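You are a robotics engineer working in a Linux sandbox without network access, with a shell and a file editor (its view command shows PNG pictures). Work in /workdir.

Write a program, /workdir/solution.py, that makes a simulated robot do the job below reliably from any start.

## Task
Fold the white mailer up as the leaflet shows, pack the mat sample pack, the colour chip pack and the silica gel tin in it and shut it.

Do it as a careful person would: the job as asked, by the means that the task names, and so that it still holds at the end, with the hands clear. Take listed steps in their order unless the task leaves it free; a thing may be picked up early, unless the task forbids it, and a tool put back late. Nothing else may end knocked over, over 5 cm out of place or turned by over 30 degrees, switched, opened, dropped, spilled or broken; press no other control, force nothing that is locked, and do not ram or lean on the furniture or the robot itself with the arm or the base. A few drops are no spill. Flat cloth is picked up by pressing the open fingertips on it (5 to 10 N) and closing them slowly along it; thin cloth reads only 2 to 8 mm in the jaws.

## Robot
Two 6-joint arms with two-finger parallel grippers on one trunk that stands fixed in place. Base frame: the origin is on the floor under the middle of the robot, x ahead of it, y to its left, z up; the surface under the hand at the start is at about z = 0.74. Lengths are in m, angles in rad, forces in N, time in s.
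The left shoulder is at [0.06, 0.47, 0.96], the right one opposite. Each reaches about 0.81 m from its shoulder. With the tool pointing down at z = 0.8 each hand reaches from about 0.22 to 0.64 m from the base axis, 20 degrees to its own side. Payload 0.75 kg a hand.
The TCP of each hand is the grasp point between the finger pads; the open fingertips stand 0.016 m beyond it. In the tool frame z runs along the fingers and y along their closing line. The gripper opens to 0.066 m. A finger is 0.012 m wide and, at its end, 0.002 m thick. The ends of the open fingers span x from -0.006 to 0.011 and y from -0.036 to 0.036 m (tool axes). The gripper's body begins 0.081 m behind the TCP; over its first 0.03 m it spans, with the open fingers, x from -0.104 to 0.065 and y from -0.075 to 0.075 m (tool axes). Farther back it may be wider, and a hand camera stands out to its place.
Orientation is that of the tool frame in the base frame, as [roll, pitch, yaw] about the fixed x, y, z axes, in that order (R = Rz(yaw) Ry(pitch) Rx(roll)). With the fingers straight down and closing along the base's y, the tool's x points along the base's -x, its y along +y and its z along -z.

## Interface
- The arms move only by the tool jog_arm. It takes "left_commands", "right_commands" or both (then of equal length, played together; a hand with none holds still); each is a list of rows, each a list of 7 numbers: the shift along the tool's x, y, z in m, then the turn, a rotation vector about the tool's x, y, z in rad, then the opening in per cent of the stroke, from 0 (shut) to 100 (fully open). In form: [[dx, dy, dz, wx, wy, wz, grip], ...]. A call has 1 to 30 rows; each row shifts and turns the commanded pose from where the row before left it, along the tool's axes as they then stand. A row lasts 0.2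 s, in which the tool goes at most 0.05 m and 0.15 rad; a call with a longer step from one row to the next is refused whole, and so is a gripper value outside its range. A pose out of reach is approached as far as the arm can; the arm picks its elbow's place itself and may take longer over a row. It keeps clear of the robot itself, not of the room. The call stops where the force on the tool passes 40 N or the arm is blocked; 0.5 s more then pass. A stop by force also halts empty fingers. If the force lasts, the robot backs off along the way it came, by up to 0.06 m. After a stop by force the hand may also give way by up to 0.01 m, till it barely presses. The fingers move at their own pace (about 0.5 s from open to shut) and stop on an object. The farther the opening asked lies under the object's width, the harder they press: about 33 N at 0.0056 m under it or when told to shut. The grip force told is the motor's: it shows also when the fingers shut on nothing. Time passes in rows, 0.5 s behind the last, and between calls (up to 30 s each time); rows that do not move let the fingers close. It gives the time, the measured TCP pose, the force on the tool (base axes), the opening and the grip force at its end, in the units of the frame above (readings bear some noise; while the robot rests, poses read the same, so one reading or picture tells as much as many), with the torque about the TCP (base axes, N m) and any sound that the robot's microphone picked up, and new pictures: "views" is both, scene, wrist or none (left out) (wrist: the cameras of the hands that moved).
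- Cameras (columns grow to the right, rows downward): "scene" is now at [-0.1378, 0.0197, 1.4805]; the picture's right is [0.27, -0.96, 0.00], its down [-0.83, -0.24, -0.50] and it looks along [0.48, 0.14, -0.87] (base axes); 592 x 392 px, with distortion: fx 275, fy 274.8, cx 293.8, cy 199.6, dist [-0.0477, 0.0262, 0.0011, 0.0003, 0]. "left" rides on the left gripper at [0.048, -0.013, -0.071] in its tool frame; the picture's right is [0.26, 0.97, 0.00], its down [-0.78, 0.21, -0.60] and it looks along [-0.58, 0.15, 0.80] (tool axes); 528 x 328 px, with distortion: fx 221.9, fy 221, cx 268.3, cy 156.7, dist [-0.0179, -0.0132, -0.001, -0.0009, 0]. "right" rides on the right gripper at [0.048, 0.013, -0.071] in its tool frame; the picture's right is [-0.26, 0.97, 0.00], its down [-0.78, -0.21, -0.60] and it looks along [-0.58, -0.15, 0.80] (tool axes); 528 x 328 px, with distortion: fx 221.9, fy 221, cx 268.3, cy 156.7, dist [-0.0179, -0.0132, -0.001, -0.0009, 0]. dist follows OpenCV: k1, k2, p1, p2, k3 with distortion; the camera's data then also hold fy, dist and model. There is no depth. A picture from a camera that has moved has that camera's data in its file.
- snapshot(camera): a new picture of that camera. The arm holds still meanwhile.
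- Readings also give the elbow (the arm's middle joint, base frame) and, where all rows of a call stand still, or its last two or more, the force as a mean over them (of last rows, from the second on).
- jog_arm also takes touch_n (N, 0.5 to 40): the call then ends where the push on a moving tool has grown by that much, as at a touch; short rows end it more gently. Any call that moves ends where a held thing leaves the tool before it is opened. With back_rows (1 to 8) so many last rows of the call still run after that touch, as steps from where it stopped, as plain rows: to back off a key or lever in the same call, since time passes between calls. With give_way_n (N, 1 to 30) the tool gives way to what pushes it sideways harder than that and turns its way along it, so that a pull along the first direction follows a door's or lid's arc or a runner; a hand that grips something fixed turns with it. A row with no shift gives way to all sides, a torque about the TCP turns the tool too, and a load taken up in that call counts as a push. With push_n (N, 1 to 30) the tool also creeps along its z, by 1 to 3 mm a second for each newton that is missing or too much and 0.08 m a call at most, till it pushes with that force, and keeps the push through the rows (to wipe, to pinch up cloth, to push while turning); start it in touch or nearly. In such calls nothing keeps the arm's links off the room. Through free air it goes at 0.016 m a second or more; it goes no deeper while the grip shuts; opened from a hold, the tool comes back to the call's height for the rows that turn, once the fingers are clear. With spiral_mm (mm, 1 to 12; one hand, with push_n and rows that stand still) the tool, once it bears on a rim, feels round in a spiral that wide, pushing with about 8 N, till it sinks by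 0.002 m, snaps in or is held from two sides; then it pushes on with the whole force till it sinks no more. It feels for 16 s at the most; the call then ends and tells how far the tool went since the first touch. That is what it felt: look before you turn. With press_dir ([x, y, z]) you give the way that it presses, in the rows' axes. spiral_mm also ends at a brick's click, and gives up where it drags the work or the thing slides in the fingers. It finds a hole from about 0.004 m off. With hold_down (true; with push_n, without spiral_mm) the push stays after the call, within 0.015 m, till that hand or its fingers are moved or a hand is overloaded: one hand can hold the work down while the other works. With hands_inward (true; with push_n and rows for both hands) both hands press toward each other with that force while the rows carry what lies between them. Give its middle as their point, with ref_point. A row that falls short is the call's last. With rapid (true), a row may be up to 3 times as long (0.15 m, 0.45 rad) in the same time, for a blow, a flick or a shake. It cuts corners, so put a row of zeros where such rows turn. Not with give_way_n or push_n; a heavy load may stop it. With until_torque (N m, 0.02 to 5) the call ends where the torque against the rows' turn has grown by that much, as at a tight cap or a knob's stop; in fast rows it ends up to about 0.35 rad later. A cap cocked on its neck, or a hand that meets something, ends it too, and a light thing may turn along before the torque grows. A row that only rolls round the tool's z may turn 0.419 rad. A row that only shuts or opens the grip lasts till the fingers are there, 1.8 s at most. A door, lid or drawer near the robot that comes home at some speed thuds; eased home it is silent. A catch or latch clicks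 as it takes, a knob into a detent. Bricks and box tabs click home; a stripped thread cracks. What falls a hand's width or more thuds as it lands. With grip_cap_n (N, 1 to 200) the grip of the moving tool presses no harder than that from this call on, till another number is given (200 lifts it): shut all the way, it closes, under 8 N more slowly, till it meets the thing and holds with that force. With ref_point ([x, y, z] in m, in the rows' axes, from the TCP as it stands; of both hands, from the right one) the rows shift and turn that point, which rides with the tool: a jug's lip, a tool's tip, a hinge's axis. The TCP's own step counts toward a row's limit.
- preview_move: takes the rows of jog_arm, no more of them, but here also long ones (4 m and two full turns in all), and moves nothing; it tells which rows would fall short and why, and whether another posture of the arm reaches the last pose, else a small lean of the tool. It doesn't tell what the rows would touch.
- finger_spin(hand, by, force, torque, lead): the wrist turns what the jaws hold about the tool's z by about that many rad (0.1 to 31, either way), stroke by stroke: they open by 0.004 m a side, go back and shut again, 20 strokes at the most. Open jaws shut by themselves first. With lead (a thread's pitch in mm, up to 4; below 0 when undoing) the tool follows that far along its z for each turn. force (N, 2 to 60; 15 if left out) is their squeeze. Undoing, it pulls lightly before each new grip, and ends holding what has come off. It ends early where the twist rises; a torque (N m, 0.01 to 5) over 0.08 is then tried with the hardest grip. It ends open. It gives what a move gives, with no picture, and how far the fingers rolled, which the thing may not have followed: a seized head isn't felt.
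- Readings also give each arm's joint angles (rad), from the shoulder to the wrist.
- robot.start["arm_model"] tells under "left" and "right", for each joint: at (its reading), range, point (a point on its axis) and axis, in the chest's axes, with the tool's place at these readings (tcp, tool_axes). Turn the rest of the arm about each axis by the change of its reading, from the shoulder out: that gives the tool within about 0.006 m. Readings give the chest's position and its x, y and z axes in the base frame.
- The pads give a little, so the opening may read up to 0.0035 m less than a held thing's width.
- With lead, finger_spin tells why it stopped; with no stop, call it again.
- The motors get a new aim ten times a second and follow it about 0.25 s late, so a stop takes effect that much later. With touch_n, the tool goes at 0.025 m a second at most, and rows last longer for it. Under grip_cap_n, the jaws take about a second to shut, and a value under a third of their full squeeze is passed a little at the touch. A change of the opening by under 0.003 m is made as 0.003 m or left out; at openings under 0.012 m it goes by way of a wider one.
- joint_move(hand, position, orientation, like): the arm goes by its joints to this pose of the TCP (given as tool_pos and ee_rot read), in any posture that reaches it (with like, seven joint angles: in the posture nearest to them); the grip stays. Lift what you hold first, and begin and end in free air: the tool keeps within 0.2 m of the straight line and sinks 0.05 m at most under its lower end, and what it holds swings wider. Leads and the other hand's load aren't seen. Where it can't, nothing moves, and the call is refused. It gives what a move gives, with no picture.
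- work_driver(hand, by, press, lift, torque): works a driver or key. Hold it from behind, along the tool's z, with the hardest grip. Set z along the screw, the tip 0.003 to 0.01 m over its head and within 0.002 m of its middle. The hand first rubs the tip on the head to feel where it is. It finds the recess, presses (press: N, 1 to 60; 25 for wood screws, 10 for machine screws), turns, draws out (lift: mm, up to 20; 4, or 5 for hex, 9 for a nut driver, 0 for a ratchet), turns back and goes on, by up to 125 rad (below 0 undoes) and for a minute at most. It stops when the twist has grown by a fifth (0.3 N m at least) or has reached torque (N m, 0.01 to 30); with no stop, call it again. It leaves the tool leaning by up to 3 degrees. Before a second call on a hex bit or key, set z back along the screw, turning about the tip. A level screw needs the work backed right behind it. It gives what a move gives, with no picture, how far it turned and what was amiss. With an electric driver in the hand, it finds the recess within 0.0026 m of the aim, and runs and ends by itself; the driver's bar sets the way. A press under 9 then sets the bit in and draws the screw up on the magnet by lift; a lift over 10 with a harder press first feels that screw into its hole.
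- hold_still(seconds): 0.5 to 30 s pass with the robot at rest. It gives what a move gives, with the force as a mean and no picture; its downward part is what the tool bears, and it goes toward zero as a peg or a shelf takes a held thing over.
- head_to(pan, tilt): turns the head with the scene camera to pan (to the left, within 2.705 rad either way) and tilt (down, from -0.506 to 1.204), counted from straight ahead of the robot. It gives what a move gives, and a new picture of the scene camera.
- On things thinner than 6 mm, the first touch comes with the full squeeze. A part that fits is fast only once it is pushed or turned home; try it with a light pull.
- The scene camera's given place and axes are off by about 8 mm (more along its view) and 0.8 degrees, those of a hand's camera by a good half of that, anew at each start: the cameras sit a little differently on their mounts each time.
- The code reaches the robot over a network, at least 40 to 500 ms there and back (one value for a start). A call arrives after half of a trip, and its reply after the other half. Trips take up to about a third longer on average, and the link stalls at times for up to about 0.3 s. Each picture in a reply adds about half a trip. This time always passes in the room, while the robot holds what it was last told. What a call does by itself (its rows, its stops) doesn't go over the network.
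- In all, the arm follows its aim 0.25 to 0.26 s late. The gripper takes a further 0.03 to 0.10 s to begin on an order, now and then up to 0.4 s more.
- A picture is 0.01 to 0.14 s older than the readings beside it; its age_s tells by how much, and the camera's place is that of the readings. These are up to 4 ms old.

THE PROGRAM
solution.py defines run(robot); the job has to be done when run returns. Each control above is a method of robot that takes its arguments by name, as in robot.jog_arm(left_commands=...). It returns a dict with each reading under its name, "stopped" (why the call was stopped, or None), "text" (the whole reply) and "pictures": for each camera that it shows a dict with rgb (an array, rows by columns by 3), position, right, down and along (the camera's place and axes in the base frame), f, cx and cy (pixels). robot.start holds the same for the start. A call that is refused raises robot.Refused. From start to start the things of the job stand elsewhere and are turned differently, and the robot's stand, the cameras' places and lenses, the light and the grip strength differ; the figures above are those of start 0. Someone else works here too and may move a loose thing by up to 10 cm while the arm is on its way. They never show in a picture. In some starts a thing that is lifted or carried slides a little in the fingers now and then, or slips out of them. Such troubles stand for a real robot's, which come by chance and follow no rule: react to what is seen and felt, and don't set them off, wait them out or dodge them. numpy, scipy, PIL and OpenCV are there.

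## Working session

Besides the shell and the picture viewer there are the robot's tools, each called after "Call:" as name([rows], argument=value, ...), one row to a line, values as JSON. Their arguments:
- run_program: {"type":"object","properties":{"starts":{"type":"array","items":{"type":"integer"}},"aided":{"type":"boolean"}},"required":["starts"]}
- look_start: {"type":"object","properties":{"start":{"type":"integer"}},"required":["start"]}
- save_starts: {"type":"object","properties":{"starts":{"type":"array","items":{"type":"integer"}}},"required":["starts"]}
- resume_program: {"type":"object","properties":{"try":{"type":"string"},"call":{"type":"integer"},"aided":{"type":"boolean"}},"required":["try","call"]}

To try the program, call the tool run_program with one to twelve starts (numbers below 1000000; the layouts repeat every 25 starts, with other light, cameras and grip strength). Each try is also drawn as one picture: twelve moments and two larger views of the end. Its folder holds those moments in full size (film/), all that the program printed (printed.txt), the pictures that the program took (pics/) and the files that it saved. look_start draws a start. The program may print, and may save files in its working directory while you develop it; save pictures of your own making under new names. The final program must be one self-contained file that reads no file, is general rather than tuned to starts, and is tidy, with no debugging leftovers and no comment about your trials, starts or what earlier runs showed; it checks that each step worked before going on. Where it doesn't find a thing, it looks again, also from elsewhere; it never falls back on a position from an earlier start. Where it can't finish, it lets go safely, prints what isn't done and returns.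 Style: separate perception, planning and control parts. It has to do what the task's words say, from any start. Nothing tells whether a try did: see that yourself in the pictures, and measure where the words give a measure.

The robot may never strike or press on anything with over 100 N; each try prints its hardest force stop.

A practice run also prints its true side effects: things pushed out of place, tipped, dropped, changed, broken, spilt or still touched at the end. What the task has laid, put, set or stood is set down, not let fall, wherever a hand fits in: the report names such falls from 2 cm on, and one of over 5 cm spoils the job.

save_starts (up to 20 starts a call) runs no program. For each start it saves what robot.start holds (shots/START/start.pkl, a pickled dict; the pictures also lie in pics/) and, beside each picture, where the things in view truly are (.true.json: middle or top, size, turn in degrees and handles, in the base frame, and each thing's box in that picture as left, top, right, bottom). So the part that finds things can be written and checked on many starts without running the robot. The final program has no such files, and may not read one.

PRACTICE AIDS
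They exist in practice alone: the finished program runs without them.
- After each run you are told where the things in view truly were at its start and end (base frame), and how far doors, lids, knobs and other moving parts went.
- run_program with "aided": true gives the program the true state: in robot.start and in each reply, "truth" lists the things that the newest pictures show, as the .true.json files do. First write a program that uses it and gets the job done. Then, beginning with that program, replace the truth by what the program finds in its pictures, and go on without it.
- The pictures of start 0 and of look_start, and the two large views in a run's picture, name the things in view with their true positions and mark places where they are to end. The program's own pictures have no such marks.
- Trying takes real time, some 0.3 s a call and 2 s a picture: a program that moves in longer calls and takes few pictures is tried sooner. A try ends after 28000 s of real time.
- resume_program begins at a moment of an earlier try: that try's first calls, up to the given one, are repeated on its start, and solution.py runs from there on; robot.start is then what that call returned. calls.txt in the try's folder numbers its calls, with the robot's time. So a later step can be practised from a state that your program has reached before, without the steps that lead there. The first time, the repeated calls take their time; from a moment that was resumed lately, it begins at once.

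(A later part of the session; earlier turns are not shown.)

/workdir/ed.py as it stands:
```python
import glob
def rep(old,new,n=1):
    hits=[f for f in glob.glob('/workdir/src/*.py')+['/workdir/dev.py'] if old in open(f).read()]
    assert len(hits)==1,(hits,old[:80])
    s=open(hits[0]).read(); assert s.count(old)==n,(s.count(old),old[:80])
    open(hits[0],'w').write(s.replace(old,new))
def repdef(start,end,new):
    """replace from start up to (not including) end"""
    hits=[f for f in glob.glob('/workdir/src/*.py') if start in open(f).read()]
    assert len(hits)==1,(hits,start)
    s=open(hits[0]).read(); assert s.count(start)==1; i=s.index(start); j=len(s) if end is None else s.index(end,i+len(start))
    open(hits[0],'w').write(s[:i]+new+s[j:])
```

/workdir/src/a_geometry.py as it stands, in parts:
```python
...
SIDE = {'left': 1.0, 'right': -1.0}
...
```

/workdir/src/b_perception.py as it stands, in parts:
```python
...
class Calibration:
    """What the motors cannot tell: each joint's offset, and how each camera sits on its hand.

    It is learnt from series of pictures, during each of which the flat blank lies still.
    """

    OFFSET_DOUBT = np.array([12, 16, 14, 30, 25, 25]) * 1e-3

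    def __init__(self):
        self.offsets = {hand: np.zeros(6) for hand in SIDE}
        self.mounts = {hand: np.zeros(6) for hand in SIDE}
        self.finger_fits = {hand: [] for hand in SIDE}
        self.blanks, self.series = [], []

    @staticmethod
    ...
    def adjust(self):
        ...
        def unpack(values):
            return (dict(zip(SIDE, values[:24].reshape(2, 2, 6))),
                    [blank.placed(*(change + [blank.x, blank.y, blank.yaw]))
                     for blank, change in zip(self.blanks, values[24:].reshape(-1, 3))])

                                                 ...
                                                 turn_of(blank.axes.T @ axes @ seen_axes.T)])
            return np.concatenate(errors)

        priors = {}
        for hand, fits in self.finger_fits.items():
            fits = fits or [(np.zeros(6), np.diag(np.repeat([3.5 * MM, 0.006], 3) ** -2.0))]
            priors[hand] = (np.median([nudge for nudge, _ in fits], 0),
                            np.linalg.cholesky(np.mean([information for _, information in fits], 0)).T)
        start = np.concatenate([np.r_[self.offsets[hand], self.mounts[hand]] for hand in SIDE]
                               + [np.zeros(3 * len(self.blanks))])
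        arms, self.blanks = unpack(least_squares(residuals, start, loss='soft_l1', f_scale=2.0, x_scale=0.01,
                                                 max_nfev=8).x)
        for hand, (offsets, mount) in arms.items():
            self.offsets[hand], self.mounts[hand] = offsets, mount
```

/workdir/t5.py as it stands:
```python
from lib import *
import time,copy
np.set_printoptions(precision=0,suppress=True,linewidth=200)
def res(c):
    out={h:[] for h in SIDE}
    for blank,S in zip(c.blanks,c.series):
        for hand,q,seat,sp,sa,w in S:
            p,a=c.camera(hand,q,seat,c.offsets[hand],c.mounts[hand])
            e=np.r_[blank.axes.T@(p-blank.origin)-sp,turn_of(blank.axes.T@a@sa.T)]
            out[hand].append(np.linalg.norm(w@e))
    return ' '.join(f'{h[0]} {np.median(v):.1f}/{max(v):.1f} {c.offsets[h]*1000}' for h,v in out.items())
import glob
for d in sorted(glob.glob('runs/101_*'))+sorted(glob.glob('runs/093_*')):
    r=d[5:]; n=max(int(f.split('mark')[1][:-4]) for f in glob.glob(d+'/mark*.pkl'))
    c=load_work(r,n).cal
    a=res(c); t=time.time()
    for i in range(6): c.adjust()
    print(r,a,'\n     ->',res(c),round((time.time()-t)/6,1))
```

```bash
cd /workdir; python - <<'E'
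from ed import *
rep("OFFSET_DOUBT = np.array([12, 16, 14, 30, 25, 25]) * 1e-3","OFFSET_DOUBT = np.array([18, 14, 14, 50, 25, 40]) * 1e-3")
rep("""        start = np.concatenate([np.r_[self.offsets[hand], self.mounts[hand]] for hand in SIDE]
                               + [np.zeros(3 * len(self.blanks))])
        arms, self.blanks = unpack(least_squares(residuals, start, loss='soft_l1', f_scale=2.0, x_scale=0.01,
                                                 max_nfev=8).x)
""","""        best = np.concatenate([np.r_[self.offsets[hand], self.mounts[hand]] for hand in SIDE]
                              + [np.zeros(3 * len(self.blanks))])
        for loss in ('linear', 'soft_l1'):
            best = least_squares(residuals, best, loss=loss, f_scale=2.0, x_scale=0.01, max_nfev=12).x
        arms, self.blanks = unpack(best)
""")
E
sed -i 's/for i in range(6): c.adjust()/c.adjust()/; s/\/6,1/,1/' t5.py; python t5.py | grep -- '->'; cat src/d_planning.py
```

```text
     -> l 1.6/2.0 [-20.  -4.   8.  45.  14. -49.] r 1.4/2.6 [-20. -12.  15.  79. -12. -28.] 1.0
     -> l 1.2/2.0 [  2.   2.   2.  16. -24.  40.] r 1.1/2.0 [  2.   5.  -3. -13.   6.  21.] 1.0
     -> l 1.5/2.8 [-5.  4.  1. -2.  0. 13.] r 1.8/3.1 [ 12.  -2.   3.  -8. -23.  28.] 1.0
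     -> l 1.7/2.2 [ 17.   4.  -4. -26. -21.  -5.] r 1.4/1.7 [ 27.   9. -11. -73.  -2.  -4.] 0.9
     -> l 1.3/2.1 [  7.  -5.  11. -22.  -9.  18.] r 1.9/2.7 [ -7.  -1.  -0.  29.   9. -14.] 1.0
     -> l 2.2/2.4 [  3.   2.   5. -29.  36.  15.] r 1.1/1.8 [-8. -7.  8. 49.  4. 62.] 0.8
     -> l 1.6/4.1 [-30. -13.  16. 123. -46. -14.] r 1.4/2.5 [-20.  -8.  14.  31.   0.  -3.] 1.2
     -> l 1.6/2.1 [-7. -3.  7. 30. -6. 51.] r 1.3/2.5 [-12.  -8.  14.  35.   1.   3.] 1.0
     -> l 1.9/3.7 [ -0.  -8.   9.  45. -15. -16.] r 1.3/2.1 [-13.  -5.  12.  22.  17. -16.] 1.0
     -> l 1.8/2.4 [  37.    8.   -1. -101.   15.   58.] r 2.0/3.0 [-7.  2. -1. 42. 26.  9.] 1.0
     -> l 2.2/3.1 [ 25.  13.  -8. -62. -22.  54.] r 2.3/3.8 [ 1.  1. -1. -9. -2. 32.] 1.0
     -> l 1.4/2.5 [  0.   9.  -8.  -4. -37.  88.] r 1.9/3.4 [  1.  -0.   1.   6. -44.  65.] 1.0
     -> l 1.7/2.4 [ -1.  -4.   3.  36. -24.   6.] r 1.6/2.5 [ -0.  -3.  11. -23.  -1.   8.] 1.0
     -> l 1.9/2.9 [ 36.   8.  -4. -76.   3.   6.] r 1.7/3.3 [  3.   5.  -4. -14.  36.  33.] 0.9


# ======================================================================================
# Planning
# ======================================================================================

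def parked(hand):
    return Goal([0.27, 0.42 * SIDE[hand], 0.98], pointing(-25 * SIDE[hand], 85))


def choose_bend(hand, goals):
    """The wrist's bend with which a path can be followed, and the room that it leaves to the limits."""
    steps = goals[:1] + [between(a, b, share) for a, b in zip(goals, goals[1:]) for share in spaced(
        0, 1, 1 / max(1, np.linalg.norm(b.tip - a.tip) / 0.02, np.linalg.norm(turn_of(a.axes.T @ b.axes)) / 0.08))]
    best = (1, -1.0)
    for bend in (1, -1):
        qs = [posture(hand, step.tip, step.axes, bend) for step in steps]
        if all(q is not None for q in qs) and np.abs(np.diff(qs, axis=0)).max(initial=0) < 0.9:
            qs = np.array(qs)
            room = min(np.min(qs - Q_MIN), np.min(Q_MAX - qs), np.abs(qs[:, 4]).min())
            best = max(best, (bend, room if bend > 0 else 0.15 * room), key=lambda option: option[1])
    return best


def hand_cloud(hand, tip, axes, opening):
    return tip + np.vstack([box_points(*box, 0.025) for box in hand_boxes(hand, opening)]) @ axes.T


LEAN = 0.25         # the leaflet leans back by at least this part of the height


def leaflet_cloud(bounds):
    return np.array([[x + LEAN * height, y, TABLE + height]
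                     for x, y in bounds[::2] if x < 0.85 for height in np.arange(0, 0.28, 0.03)]).reshape(-1, 3)


class Travel:
    """Plans joint moves that keep a hand clear of some points, the table and the robot's deck."""

    MARGIN = 0.03
    DECK = (0.215, 0.835)         # the deck ends at this x, and this is its top

    def __init__(self, hand, opening, obstacles, load=0.0):
        self.hand, self.obstacles, self.boxes = hand, obstacles, hand_boxes(hand, opening)
        if load:
            self.boxes = np.vstack([self.boxes, [[(-load, -0.03, -0.012), (load, 0.03, 0.008)]]])
        self.corners = np.vstack([box_points(*box, 1.0) for box in self.boxes])

    def clearance(self, tip, axes, floor=TABLE + 0.012):
        corners, points = tip + self.corners @ axes.T, (self.obstacles - tip) @ axes
        points = points[np.linalg.norm(points - [0, 0, -0.1], axis=1) < 0.19][:, None]
        apart = np.maximum(self.boxes[:, 0] - points, points - self.boxes[:, 1])
        apart = np.linalg.norm(np.maximum(apart, 0), axis=2) + np.minimum(apart.max(2), 0)
        return min(apart.min(initial=1.0), corners[:, 2].min() - floor,
                   np.maximum(corners[:, 0] - self.DECK[0], corners[:, 2] - self.DECK[1]).min())

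    def risk(self, start, end):
        """The cost of one move between two postures: one, and more for coming close or swinging wide."""
        shares = np.r_[0, spaced(0, 1, 0.09 / max(np.abs(end - start)[:3].max() * 2, np.abs(end - start).max(), 0.3))]
        poses = [forward(self.hand, start + share * (end - start)) for share in shares]
        places = np.array([place for place, _ in poses])
        astray = np.linalg.norm(places - places[0] - shares[:, None] * (places[-1] - places[0]), axis=1).max()
        if astray > 0.17 or places[:, 2].min() < min(places[0, 2], places[-1, 2]) - 0.04:
            return 1e4
        gaps = np.array([self.clearance(place + axes @ TIP, axes) for place, axes in poses])
        wanted = np.clip(min(gaps[0], gaps[-1]) - 0.002, 0.015, self.MARGIN)
        return 1 + np.sum(np.maximum(wanted - gaps, 0) ** 2) / (5 * MM) ** 2

    def around(self, goal, bend):
        """Stations near a goal, farther from the work, each with its posture and the risk between the two."""
        side, home = SIDE[self.hand], posture(self.hand, goal.tip, goal.axes, bend)
        stations = []
        for shift in ((0, 0, 0.07), (0, 0.08 * side, 0.05), (-0.02, 0.03 * side, 0.15), (-0.04, 0.14 * side, 0.14),
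                      (-0.08, 0.08 * side, 0.22)):
            station = goal.but(shift)
            q = posture(self.hand, station.tip, station.axes, bend)
            if home is not None and q is not None:
                stations.append(([(station, bend)], q, self.risk(home, q)))
        return stations

    def plan(self, joints, goal, bend, detour=False):
        """Goals with their wrist bends that lead from a posture to a goal; with detour, by the parking place."""
        end, rest = posture(self.hand, goal.tip, goal.axes, bend), parked(self.hand)
        if end is None:
            raise Trouble(f'the {self.hand} hand does not reach {np.round(goal.tip, 3)}')
        if not detour and self.risk(joints, end) < 1.5:
            return [(goal, bend)]
        place, axes = forward(self.hand, joints)
        exits = [([], joints, 0.0)] + self.around(Goal(place + axes @ TIP, axes), np.copysign(1, joints[4]))
        entries = [([], end, 0.0)] + self.around(goal, bend)
        middle = posture(self.hand, rest.tip, rest.axes)
        out, into = (min([(risk + self.risk(q, middle), legs) for legs, q, risk in stations], key=lambda o: o[0])
                     for stations in (exits, entries))
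        best = (out[0] + into[0], out[1] + [(rest, 1)] + into[1])
        for (first, start, risk), (last, stop, more) in [(a, b) for a in exits for b in entries if not detour]:
            if risk + more + 1 < best[0]:
                best = min(best, (risk + more + self.risk(start, stop), first + last), key=lambda option: option[0])
        return best[1] + [(goal, bend)]


def viewpoint(hand, target, swing, elevation, roll, distance):
    """A goal from which the hand's camera looks at a target, or as near to it as is in reach."""
    side = SIDE[hand]
    axes = pointing(bearing(hand, target) + swing * side, elevation, roll * side)
    eye = target - distance * axes @ [-0.577, 0.153 * side, 0.802]
    tip = eye + axes @ (TIP - [0.048, -0.013 * side, -0.071])
    tip[2] = max(tip[2], TABLE + 0.09)
    for _ in range(20):
        q = posture(hand, tip, axes)
        if q is not None and q[2] > 0.45 and q[4] > 0.25:
            return Goal(tip, axes)
        tip[:2] += 0.015 * unit(shoulder(hand)[:2] - tip[:2])
    return None


def finger_ends(axes, opening, sides=(1, -1)):
    """Corners of the fingers' ends, from the point between them."""
    return np.array([[x * MM, side * (opening / 2 + y * MM), 0.0]
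                     for side in sides for x in (-5.5, 5.5) for y in (0, 2.6)]) @ axes.T


def finger_toward(axes, direction):
    """The side of the finger that lies farther in a direction."""
    return np.sign(axes[:, 1] @ direction)


def touching(point, normal, axes, opening=0.0, sides=(1, -1)):
    """A goal with the ends of these fingers on the surface through a point."""
    ends = finger_ends(axes, opening, sides)
    middle = ends.mean(0)
    return Goal(point - middle - normal * np.min((ends - middle) @ normal), axes, opening)


def pressing(point, axes, opening=0.0):
    """Goals that set the fingertips on a level surface."""
    return [touching(point + UP * height * MM, UP, axes, opening) for height in (30, 5, -1.5)]


# ------------------------------------------------------------------------- working a crease

MARK, HAND_AT = {1: '+', -1: '-'}, {1: 'right', -1: 'left'}
STARTED = 10                    # the fold from which a fingertip gets under a flap
OVERBENT = 151                  # the fold from which a wall springs back to upright
CREASE_STRENGTH = 1.15          # N m for each metre of crease while it gives
CREASE_LENGTH = {'front': 189, 'back': 189, 'lid': 175, 'tuck': 165, 'front ear': 57, 'back ear': 57,
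                 'wing': 92, 'outer': 107, 'top': 99, 'inner': 99}


def crease_torque(name):
    return CREASE_STRENGTH * CREASE_LENGTH[name.rstrip('+-')] * MM


def resting(fold):
    """The fold to which a crease springs back after it was held there."""
    return 0.595 * fold


def outer_normal(shape, name):
    return -shape.frame(name)[1][:, 2]


def push_on(shape, name, point, crease):
    """The force square on a panel's outer face that makes a crease give."""
    inward = -outer_normal(shape, name)
    panel = PANELS[crease]
    lever = np.cross(point - shape.at(panel.pivot, crease), inward) @ shape.frame(crease)[1] @ panel.axis
    return inward * crease_torque(crease) / max(lever, 0.025)


def on_face(shape, name, place, axes, opening=0.0, sides=(1, -1)):
    """A goal with fingertips behind a place on a panel's outer face, and the fingers just touching the panel."""
    normal = outer_normal(shape, name)
    goal = touching(shape.at([*place, 0], name), normal, axes, opening, sides)
    rim = (shape.at(np.c_[RIMS[name][0], np.zeros(len(RIMS[name][0]))], name) - goal.tip) @ axes / MM
    gap, half = 0.0, opening / 2 / MM
    for side in sides:
        faces = np.array([[0, 0, 1], [0, 0, -1], [-1, 0, 0.34], [1, 0, 0.21], [0, side, 0.41], [0, -side, -0.085]])
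        depths = [0, 97, 5.5, 5.5, half + 2.6, -half] - rim @ faces.T
        rates = faces @ (normal @ axes) + 1e-9
        leaving = np.min(np.where(rates < 0, -depths / rates, np.inf), 1)
        entering = np.max(np.where(rates > 0, -depths / rates, -np.inf), 1)
        gap = np.max(leaving[entering < leaving], initial=gap)
    return goal.but(normal * gap * MM)


def pinching(foot, outward, upright, tilt, span):
    """A goal with one fingertip at foot and the other that far outward, raised by tilt degrees."""
    axes = turn(np.cross(outward, UP) * np.radians(tilt)) @ upright
    return Goal(foot + axes[:, 1] * finger_toward(axes, outward) * span / 2, axes, span)


def blend(*keys, step=7.0):
    """Rows of numbers that lead through the key rows, their first number in small steps."""
    keys = np.array(keys, float)
    return np.vstack([keys[:1]] + [a + share * (b - a) for a, b in zip(keys, keys[1:])
                                   for share in spaced(0, 1, step / max(abs(b[0] - a[0]), 1e-6))[:, None]])


def sided(box, s, azimuth, elevation, roll, lean=0.0):
    """Tool axes for work on the + side, or their mirror image for the - side, leaning away from the lid."""
    return turn(box.axes[:, 0] * np.radians(lean)) @ box.tool(90 + s * (azimuth - 90), elevation, s * roll)


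class Stroke:
    """A fingertip's way while it bends a crease: goals with the folds that they are to bring about."""

    def __init__(self, hand, crease, away):
        self.hand, self.crease, self.away = hand, crease, away
        self.folds, self.goals = [], []

    def add(self, shape, name, goal, crease=None, squeeze=0.0):
        """Append a goal; its push grows over the first degrees to what makes the crease give."""
        self.folds.append(shape.folds[self.crease])
        share = min(1.0, (self.folds[-1] - self.folds[0]) / 25)
        if name in ('front', 'back'):       # folded this far, a wall has to bend its ears back as well
            share += np.interp(self.folds[-1], (134, 144), (0, 2))
        along = shape.frame(name)[1] @ PANELS[name].outward
        self.goals.append(goal.but(push=0.85 * share * push_on(shape, name, goal.tip, crease or self.crease)
                                   - squeeze * along))

    def way_in(self):
        first = self.goals[0].but(push=np.zeros(3))
        return [first.but(self.away + UP * 0.07), first.but(self.away + UP * 0.015), first.but(self.away), first]

    def way_back(self):
        """Back along the way until the flap has sprung back."""
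        rest = resting(self.folds[-1])
        return [goal.but(push=goal.push * np.clip((fold - rest) / (self.folds[-1] - rest), 0, 1))
                for fold, goal in zip(self.folds[::-1], self.goals[::-1]) if fold > rest - 22][1::2]


def stretch(keys, start, end, step=7.0):
    """Rows for folds from start to end, the other numbers read off between the key rows."""
    keys, folds = np.array(keys, float), np.r_[start, spaced(start, end, step)]
    return np.column_stack([folds] + [np.interp(folds, keys[:, 0], column) for column in keys.T[1:]])


def flap_stroke(box, s, crease, name, keys, start, end, away, squeeze=0.0):
    """Bend a crease by the outer face of a panel, with the finger that lies on that side.

    Each key row gives a fold, the place on the panel, the tool's azimuth, elevation and roll, and the opening.
    """
    stroke = Stroke(HAND_AT[s], crease, box.axes @ np.multiply(away, [s, 1, 1]) * MM)
    for fold, x, y, azimuth, elevation, roll, opening in stretch(keys, start, end):
        shape, axes = box.folded({crease: fold}), sided(box, s, azimuth, elevation, roll)
        side = finger_toward(axes, outer_normal(shape, name))
        goal = on_face(shape, name, (s * x, y), axes, opening * MM, [side] if opening else (1, -1))
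        stroke.add(shape, name, goal, crease, squeeze * np.clip((55 - fold) / 20, 0, 1))
    return stroke


def front_stroke(box, start, end, x, s=1):
    keys = ((10, x, -108, 92, 68, -90, 66), (30, x, -102, 95, 66, -90, 66), (60, x, -100, 100, 64, -90, 45),
            (95, x, -100, 105, 62, -90, 38))
    return flap_stroke(box, s, 'front', 'front', keys, start, end, (0, -18, 0), 5.0)


def back_stroke(box, start, end, s=1):
    """Raise the back wall by the lid, with the fingers astride its wing."""
    keys = ((9, 72, 178, 165, 30, 70, 66), (20, 72, 178, 170, 24, 60, 66), (35, 72, 178, 180, 18, 58, 66),
            (50, 72, 178, 188, 16, 45, 66), (75, 68, 180, 200, 26, 20, 66), (100, 60, 182, 205, 34, 5, 66),
            (149, 60, 182, 205, 36, 0, 66))
    return flap_stroke(box, s, 'back', 'lid', keys, start, end, (85, 0, 0))


def back_press(box, start):
    """Lay the back wall over by the lid, which is too weak a lever for more; then slide down onto it and press."""
    keys = ((66, 78, 168, 185, 20, 90), (85, 72, 170, 195, 27, 90), (128, 64, 168, 205, 48, 80),
            (135, 60, 104, 205, 55, 75))
    stroke = Stroke('right', 'back', box.axes @ [0.045, 0.018, 0])
    for fold, x, y, *tool in stretch(keys, start, OVERBENT, 3.5):
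        shape, name = box.folded({'back': fold}), 'lid' if y > PANELS['lid'].pivot[1] else 'back'
        stroke.add(shape, name, on_face(shape, name, (x, y), box.tool(*tool)), 'back')
        if fold > 128:
            stroke.goals[-1].push = -UP * 1.75 * np.linalg.norm(stroke.goals[-1].push)
    return stroke


def ear_stroke(box, wall, s):
    name = wall + ' ear' + MARK[s]
    keys = {'front': ((0, 130, -76, 168, 46, 0, 0), (140, 130, -76, 166, 45, 0, 0)),
            'back': ((0, 132, 74, 182, 41, -125, 0), (60, 130, 76, 168, 45, -100, 0),
                     (140, 130, 76, 166, 39, -100, 0))}[wall]
    return flap_stroke(box, s, name, name, keys, min(box.folds[name], 60) - 12, 142, (30, 5 * np.sign(keys[0][2]), 0))


def side_names(s):
    return [name + MARK[s] for name in ('outer', 'top', 'inner')]


def raising_stroke(box, s):
    """Scoop a side wall up with the outer finger."""
    outer, top, inner = side_names(s)
    stroke, bent = Stroke(HAND_AT[s], outer, box.axes @ [0.02 * s, 0, 0]), box.folds[inner]
    for _, *folds, depth, elevation, roll, lean, opening in blend(
            (0, 0, 0, bent, 0.4 * bent, 67, -70, 2, 60), (25, 12, 6, max(bent, 27), 14, 66, -72, 6, 60),
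            (100, 90, 8, 29, 22, 65, -78, 10, 50)):
        shape, axes = box.folded(dict(zip((outer, top, inner), folds))), sided(box, s, 180, elevation, roll, lean)
        goal = on_face(shape, inner, ((224.7 - depth) * s, 0), axes, opening * MM,
                       [finger_toward(axes, s * box.axes[:, 0])])
        stroke.add(shape, inner, goal, outer, 3.5 * np.clip(2 - folds[0] / 15, 0, 1))
    return stroke


def rolling_stroke(box, s):
    """Push a raised side wall over and down with the inner finger, while the outer one backs it.

    The finger starts close to the narrow top panel, so that its crease gives before the inner wall's.
    """
    names, outward = side_names(s), s * box.axes[:, 0]
    rest = [box.folds[name] for name in names]
    stroke = Stroke(HAND_AT[s], names[0], 0.02 * outer_normal(box, names[2]))
    for _, *folds, reach, elevation, roll, slack, force in blend(
            (0, *rest, 11, 62, -52, 25, 0), (40, 89, rest[1] + 3, rest[2] + 4, 8, 62, -70, 15, 2),
            (65, 91, 25, 32, 7, 64, -76, 10, 12), (125, 90, 90, 40, 8, 68, -84, 5, 11),
            (150, 90, 90, 58, 28, 79, -90, 4, 4), (170, 90, 86, 75, 42, 91, -90, 4, 2)):
        shape = box.folded(dict(zip(names, np.maximum(folds, rest))))
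        axes = sided(box, s, 180, elevation, roll, 12)
        side = finger_toward(axes, -outward)
        pusher = on_face(shape, names[2], ((166.2 + reach) * s, 0), axes, 0.0, [side]).tip
        across, normal = -side * axes[:, 1], outer_normal(shape, names[0])
        room = (shape.at([130 * s, 0, 0], names[0]) - pusher) @ normal + slack * MM
        opening = np.clip(room / max(across @ normal, 0.1), 0.013, STROKE)
        stroke.add(shape, names[2], Goal(pusher + across * opening / 2, axes, opening), names[2])
        push = -force * outer_normal(shape, names[2])
        stroke.goals[-1].push = push - outward * max(push @ outward, 0)
    return stroke


def holding(shape, name, place, heading, flip, opening=0.0, tilt=0.0):
    """A goal with the fingertips on both faces of a panel, pointing along it; heading is counted from its X."""
    frame = shape.frame(name)[1] @ rot_z(np.radians(heading)) @ rot_y(np.radians(tilt))
    axes = np.column_stack([flip * frame[:, 1], flip * frame[:, 2], frame[:, 0]])
    return Goal(shape.at([*place, CARD / 2], name), axes, opening)


# ------------------------------------------------------------------------ shutting the lid

def on_lid(box, fold, opening=0.0):
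    """A grip on the lid, across its wing."""
    return holding(box.folded({'lid': fold}), 'lid', (74, 186), 180, 1, opening)


def on_wing(box, s, lid, wing, opening=0.0):
    shape = box.folded({'lid': lid, 'wing+': wing, 'wing-': wing})
    return holding(shape, 'wing' + MARK[s], (112 * s, 184), -90 - 9 * s, s, opening, -3)


def on_tuck(box, lid, tuck, opening=0.0):
    return holding(box.folded({'lid': lid, 'tuck': tuck}), 'tuck', (68, 245), 192, -1, opening)


def over_corner(shape, on_flap, hover, slack):
    """A goal with one fingertip on the tuck flap and the other on the lid, astride the crease between them."""
    crease, slant = PANELS['tuck'].pivot[1], np.radians(20)
    flap, lid = shape.at([10, crease + on_flap, -slack], 'tuck'), shape.at([10, crease - 24, -hover], 'lid')
    across = unit(flap - lid)
    square = np.cross(across, shape.axes[:, 0])
    square *= -np.sign(square[2])
    along = turn(-across * slant) @ square
    return Goal((flap + lid) / 2 - square * 5.5 * MM * np.sin(slant),
                np.column_stack([np.cross(across, along), across, along]), np.linalg.norm(flap - lid))


def shutting_goals(box):
    """Curl the tuck flap in with one finger while the other brings the lid down, then guide it home."""
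    lid, tuck, goals = box.folds['lid'], box.folds['tuck'], []
    for _, *folds, on_flap, hover, slack, inward, downward in blend(
            (0, lid, tuck, 38, 5, 0, 0, 0), (30, lid + 6, max(tuck, 80), 37, 4, 0, 3, 0),
            (55, max(lid + 7, 52), 105, 34, 1, 0, 5, 1), (66, max(lid + 8, 57), 117, 32, 0, 0, 5.5, 2),
            (76, 67, 114, 31, 0, 0, 5, 3), (84, 73, 103, 28, 0, 10, 1, 5), (100, 88, 92, 25, 0, 18, 0, 7), step=4):
        shape = box.folded(dict(zip(('lid', 'tuck'), folds)))
        push = -inward * outer_normal(shape, 'tuck') - downward * outer_normal(shape, 'lid')
        goals.append(over_corner(shape, on_flap, hover, slack).but(push=push))
    return goals


# ----------------------------------------------------------------------- carrying a pack

def gripping(pack, half_turns, lean):
    """A goal with the open fingertips beside a pack's long sides, leaning along its length."""
    axes = pointing(np.degrees(pack.yaw) + 180 * half_turns, 90 - lean)
    return Goal(pack.origin + UP * (6 + 5 * np.sin(np.radians(abs(lean)))) * MM, axes, STROKE)


def grip_room(travel, goal):
    """The room that a grip leaves to the arm's limits; below zero if it cannot be taken."""
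    bend, room = choose_bend(travel.hand, [goal.but(UP * 0.08), goal])
    if bend < 0 or min(travel.clearance(goal.tip + UP * height, goal.axes, 0) for height in (0, 0.04)) < 2 * MM:
        return -1.0
    return min(room, 0.35)


def plan_carry(travel, pack, target, steepest):
    """The lean and the half turns of grips on a pack and at its target: the most upright that leave room."""
    best, free = (0.02, None), Travel(travel.hand, STROKE, np.zeros((0, 3)))
    for lean in range(-steepest, steepest + 1, 10):
        rooms = [max((grip_room(around, gripping(place, half_turns, lean)), half_turns) for half_turns in (0, 1))
                 for around, place in ((travel, pack), (free, target))]
        merit = min(rooms[0][0], rooms[1][0]) * (1 - abs(lean) / 100)
        if merit > best[0]:
            best = (merit, (lean, rooms[0][1], rooms[1][1]))
    return best[1]


def plan_drag(travel, pack):
    """Goals that set the fingertips on a pack, and a shift that takes it toward easy reach; or None."""
    way = np.array([0.4, 0.36 * SIDE[travel.hand], TABLE]) - pack.origin
    way *= min(1.0, 0.08 / np.linalg.norm(way))
    spot, best = pack.origin + UP * pack.size[2] + 0.01 * unit(way), (0.02, None)
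    for swing, elevation, roll in product(range(-150, 181, 30), (75, 60, 45), (0, 180)):
        path = pressing(spot, pointing(bearing(travel.hand, spot) + swing, elevation, roll))
        room = min(grip_room(travel, path[-1]), choose_bend(travel.hand, [*path, path[-1].but(way)])[1])
        best = max(best, (room * elevation / 75, (path, way)), key=lambda option: option[0])
    return best[1]


def work_area(poses):
    """Points that the packs have to keep clear of: where the blank passes, and where the hands go low."""
    low = np.vstack([box_points((0.27, -0.28), (0.68, 0.28), 0.015), box_points((0.48, -0.32), (0.68, -0.28), 0.015)])
    return np.vstack([np.c_[low, np.full(len(low), TABLE)]] + [pose.cloud() for pose in poses])


def crowds(pack, other):
    """Whether a pack leaves no room for the other, or for the fingers that will grip it."""
    fingers = other.origin + box_points((-0.015, -0.05, 0), (0.015, 0.05, 0), 0.01) @ other.axes.T
    return pack.gap(np.vstack([other.cloud(0.01), fingers])) < 0.012


def parking_places(pack, hand, others, area):
    """Places for a pack beside the work, the handiest first."""
    places = [pack.placed(x, y * SIDE[hand], 0.0)
              for x, y in product(np.arange(0.31, 0.56, 0.03), (0.335, 0.37, 0.405, 0.44, 0.475))]
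    places = [place for place in places if place.gap(area) > 0.02
              and not any(crowds(place, other) or crowds(other, place) for other in others)]
    handy = np.array([{MAT: 0.43, CHIPS: 0.34, TIN: 0.49}[pack.name], 0.37 * SIDE[hand], TABLE])
    return sorted(places, key=lambda place: np.linalg.norm(place.origin - handy))


# ------------------------------------------------------------------ sliding the flat blank

BENCH = Mailer(0.415, 0.0, -np.pi / 2)      # where the mailer is worked on: lid away from the robot
NEAREST = 0.365                             # no nearer than this can its front flap be pinched
BALANCE = np.array([0.0, 70.0, 0.0])        # the blank is turned about this place


def kept_back(mailer, bounds):
    """The mailer drawn toward the robot as far as it takes to stay clear of the leaflet."""
    x, y, z = mailer.cloud().T
    overlap = np.max(x + 15 * MM - LEAN * (z - TABLE) - np.interp(y, bounds[:, 1], bounds[:, 0]))
    return mailer.placed(mailer.x - max(overlap, 0), mailer.y, mailer.yaw)


def bench_for(box, bounds):
    """Where a mailer of this shape is to stand."""
    places = [kept_back(box.placed(BENCH.x, y, BENCH.yaw), bounds) for y in (0.0, 0.025, -0.025)]
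    place = next((place for place in places if place.x > NEAREST + 0.01), max(places, key=lambda place: place.x))
    return place.placed(max(place.x, NEAREST - 0.02 * (box.folds['front'] > STARTED)), place.y, place.yaw)


def slide_poses(box, target, bounds):
    """The mailer's poses on the way to a target. A long turn is made in front of the robot."""
    swing, start, end = wrap(target.yaw - box.yaw), box.at(BALANCE), target.at(BALANCE)
    poses = []
    for share in np.linspace(0, 1, 13 + int(abs(swing) * 4)):
        yaw, middle = box.yaw + share * swing, start + share * (end - start)
        poses.append(box.placed(*(middle - rot_z(yaw) @ BALANCE * MM)[:2], yaw))
    return poses[:1] + [kept_back(pose, bounds) for pose in poses[1:-1]] + poses[-1:]


def lies_flat(box, place):
    """Whether fingertips at a place of the blank would bear on card that lies on the table."""
    flat = [PANELS[name] for name in PANELS if np.abs(box.face(name)[:, 2] - TABLE).max() < 7 * MM]
    probes = place[:2] + box_points((-7, -7), (7, 7), 14)
    return np.all(np.max([panel.depth(probes) for panel in flat], 0) > -0.5)


def plan_slide(poses):
    """A place on the blank for each hand's fingertips, their axes, and the poses as far as they take it."""
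    def takes(hand, pose, place, axes):
        tip, standing = pose.at(place), pose.cloud()
        around = Travel(hand, 0.0, standing[standing[:, 2] > TABLE + 0.022])
        return tip[0] > 0.275 and posture(hand, tip, axes) is not None and around.clearance(tip, axes, 0) > 4 * MM

    best = (1, 0.0, None, None)
    for middle, radius, elevation in ((70, 98, 66), (35, 98, 66), (0, 115, 66), (0, 140, 56)):
        tools = {hand: pointing(-85 * SIDE[hand], elevation) for hand in SIDE}
        for angle in np.radians(np.arange(0, 360, 10)):
            arm = radius * np.array([np.cos(angle), np.sin(angle), 0])
            places = {hand: [0, middle, CARD] + SIDE[hand] * arm for hand in SIDE}
            count, squareness = 0, np.inf
            for pose in poses if all(lies_flat(poses[0], place) for place in places.values()) else ():
                apart = (pose.axes @ arm)[1] / radius
                if apart < 0.76 or not all(takes(hand, pose, places[hand], tools[hand]) for hand in SIDE):
                    break
                count, squareness = count + 1, min(squareness, apart)
            merit = squareness + middle * 5e-4 - 0.1 * (elevation < 66)
            best = max(best, (count, merit, places, tools), key=lambda option: option[:2])
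    if best[0] < 2:
        raise Trouble('the mailer lies out of reach')
    return best[2], best[3], poses[:best[0]]


def on_wall(box, s, height, opening=0.0):
    """A grip from above on a side wall that is locked."""
    return Goal(box.at([94 * s, -3, height]), sided(box, s, 180, 93, -90, 18), opening)
```

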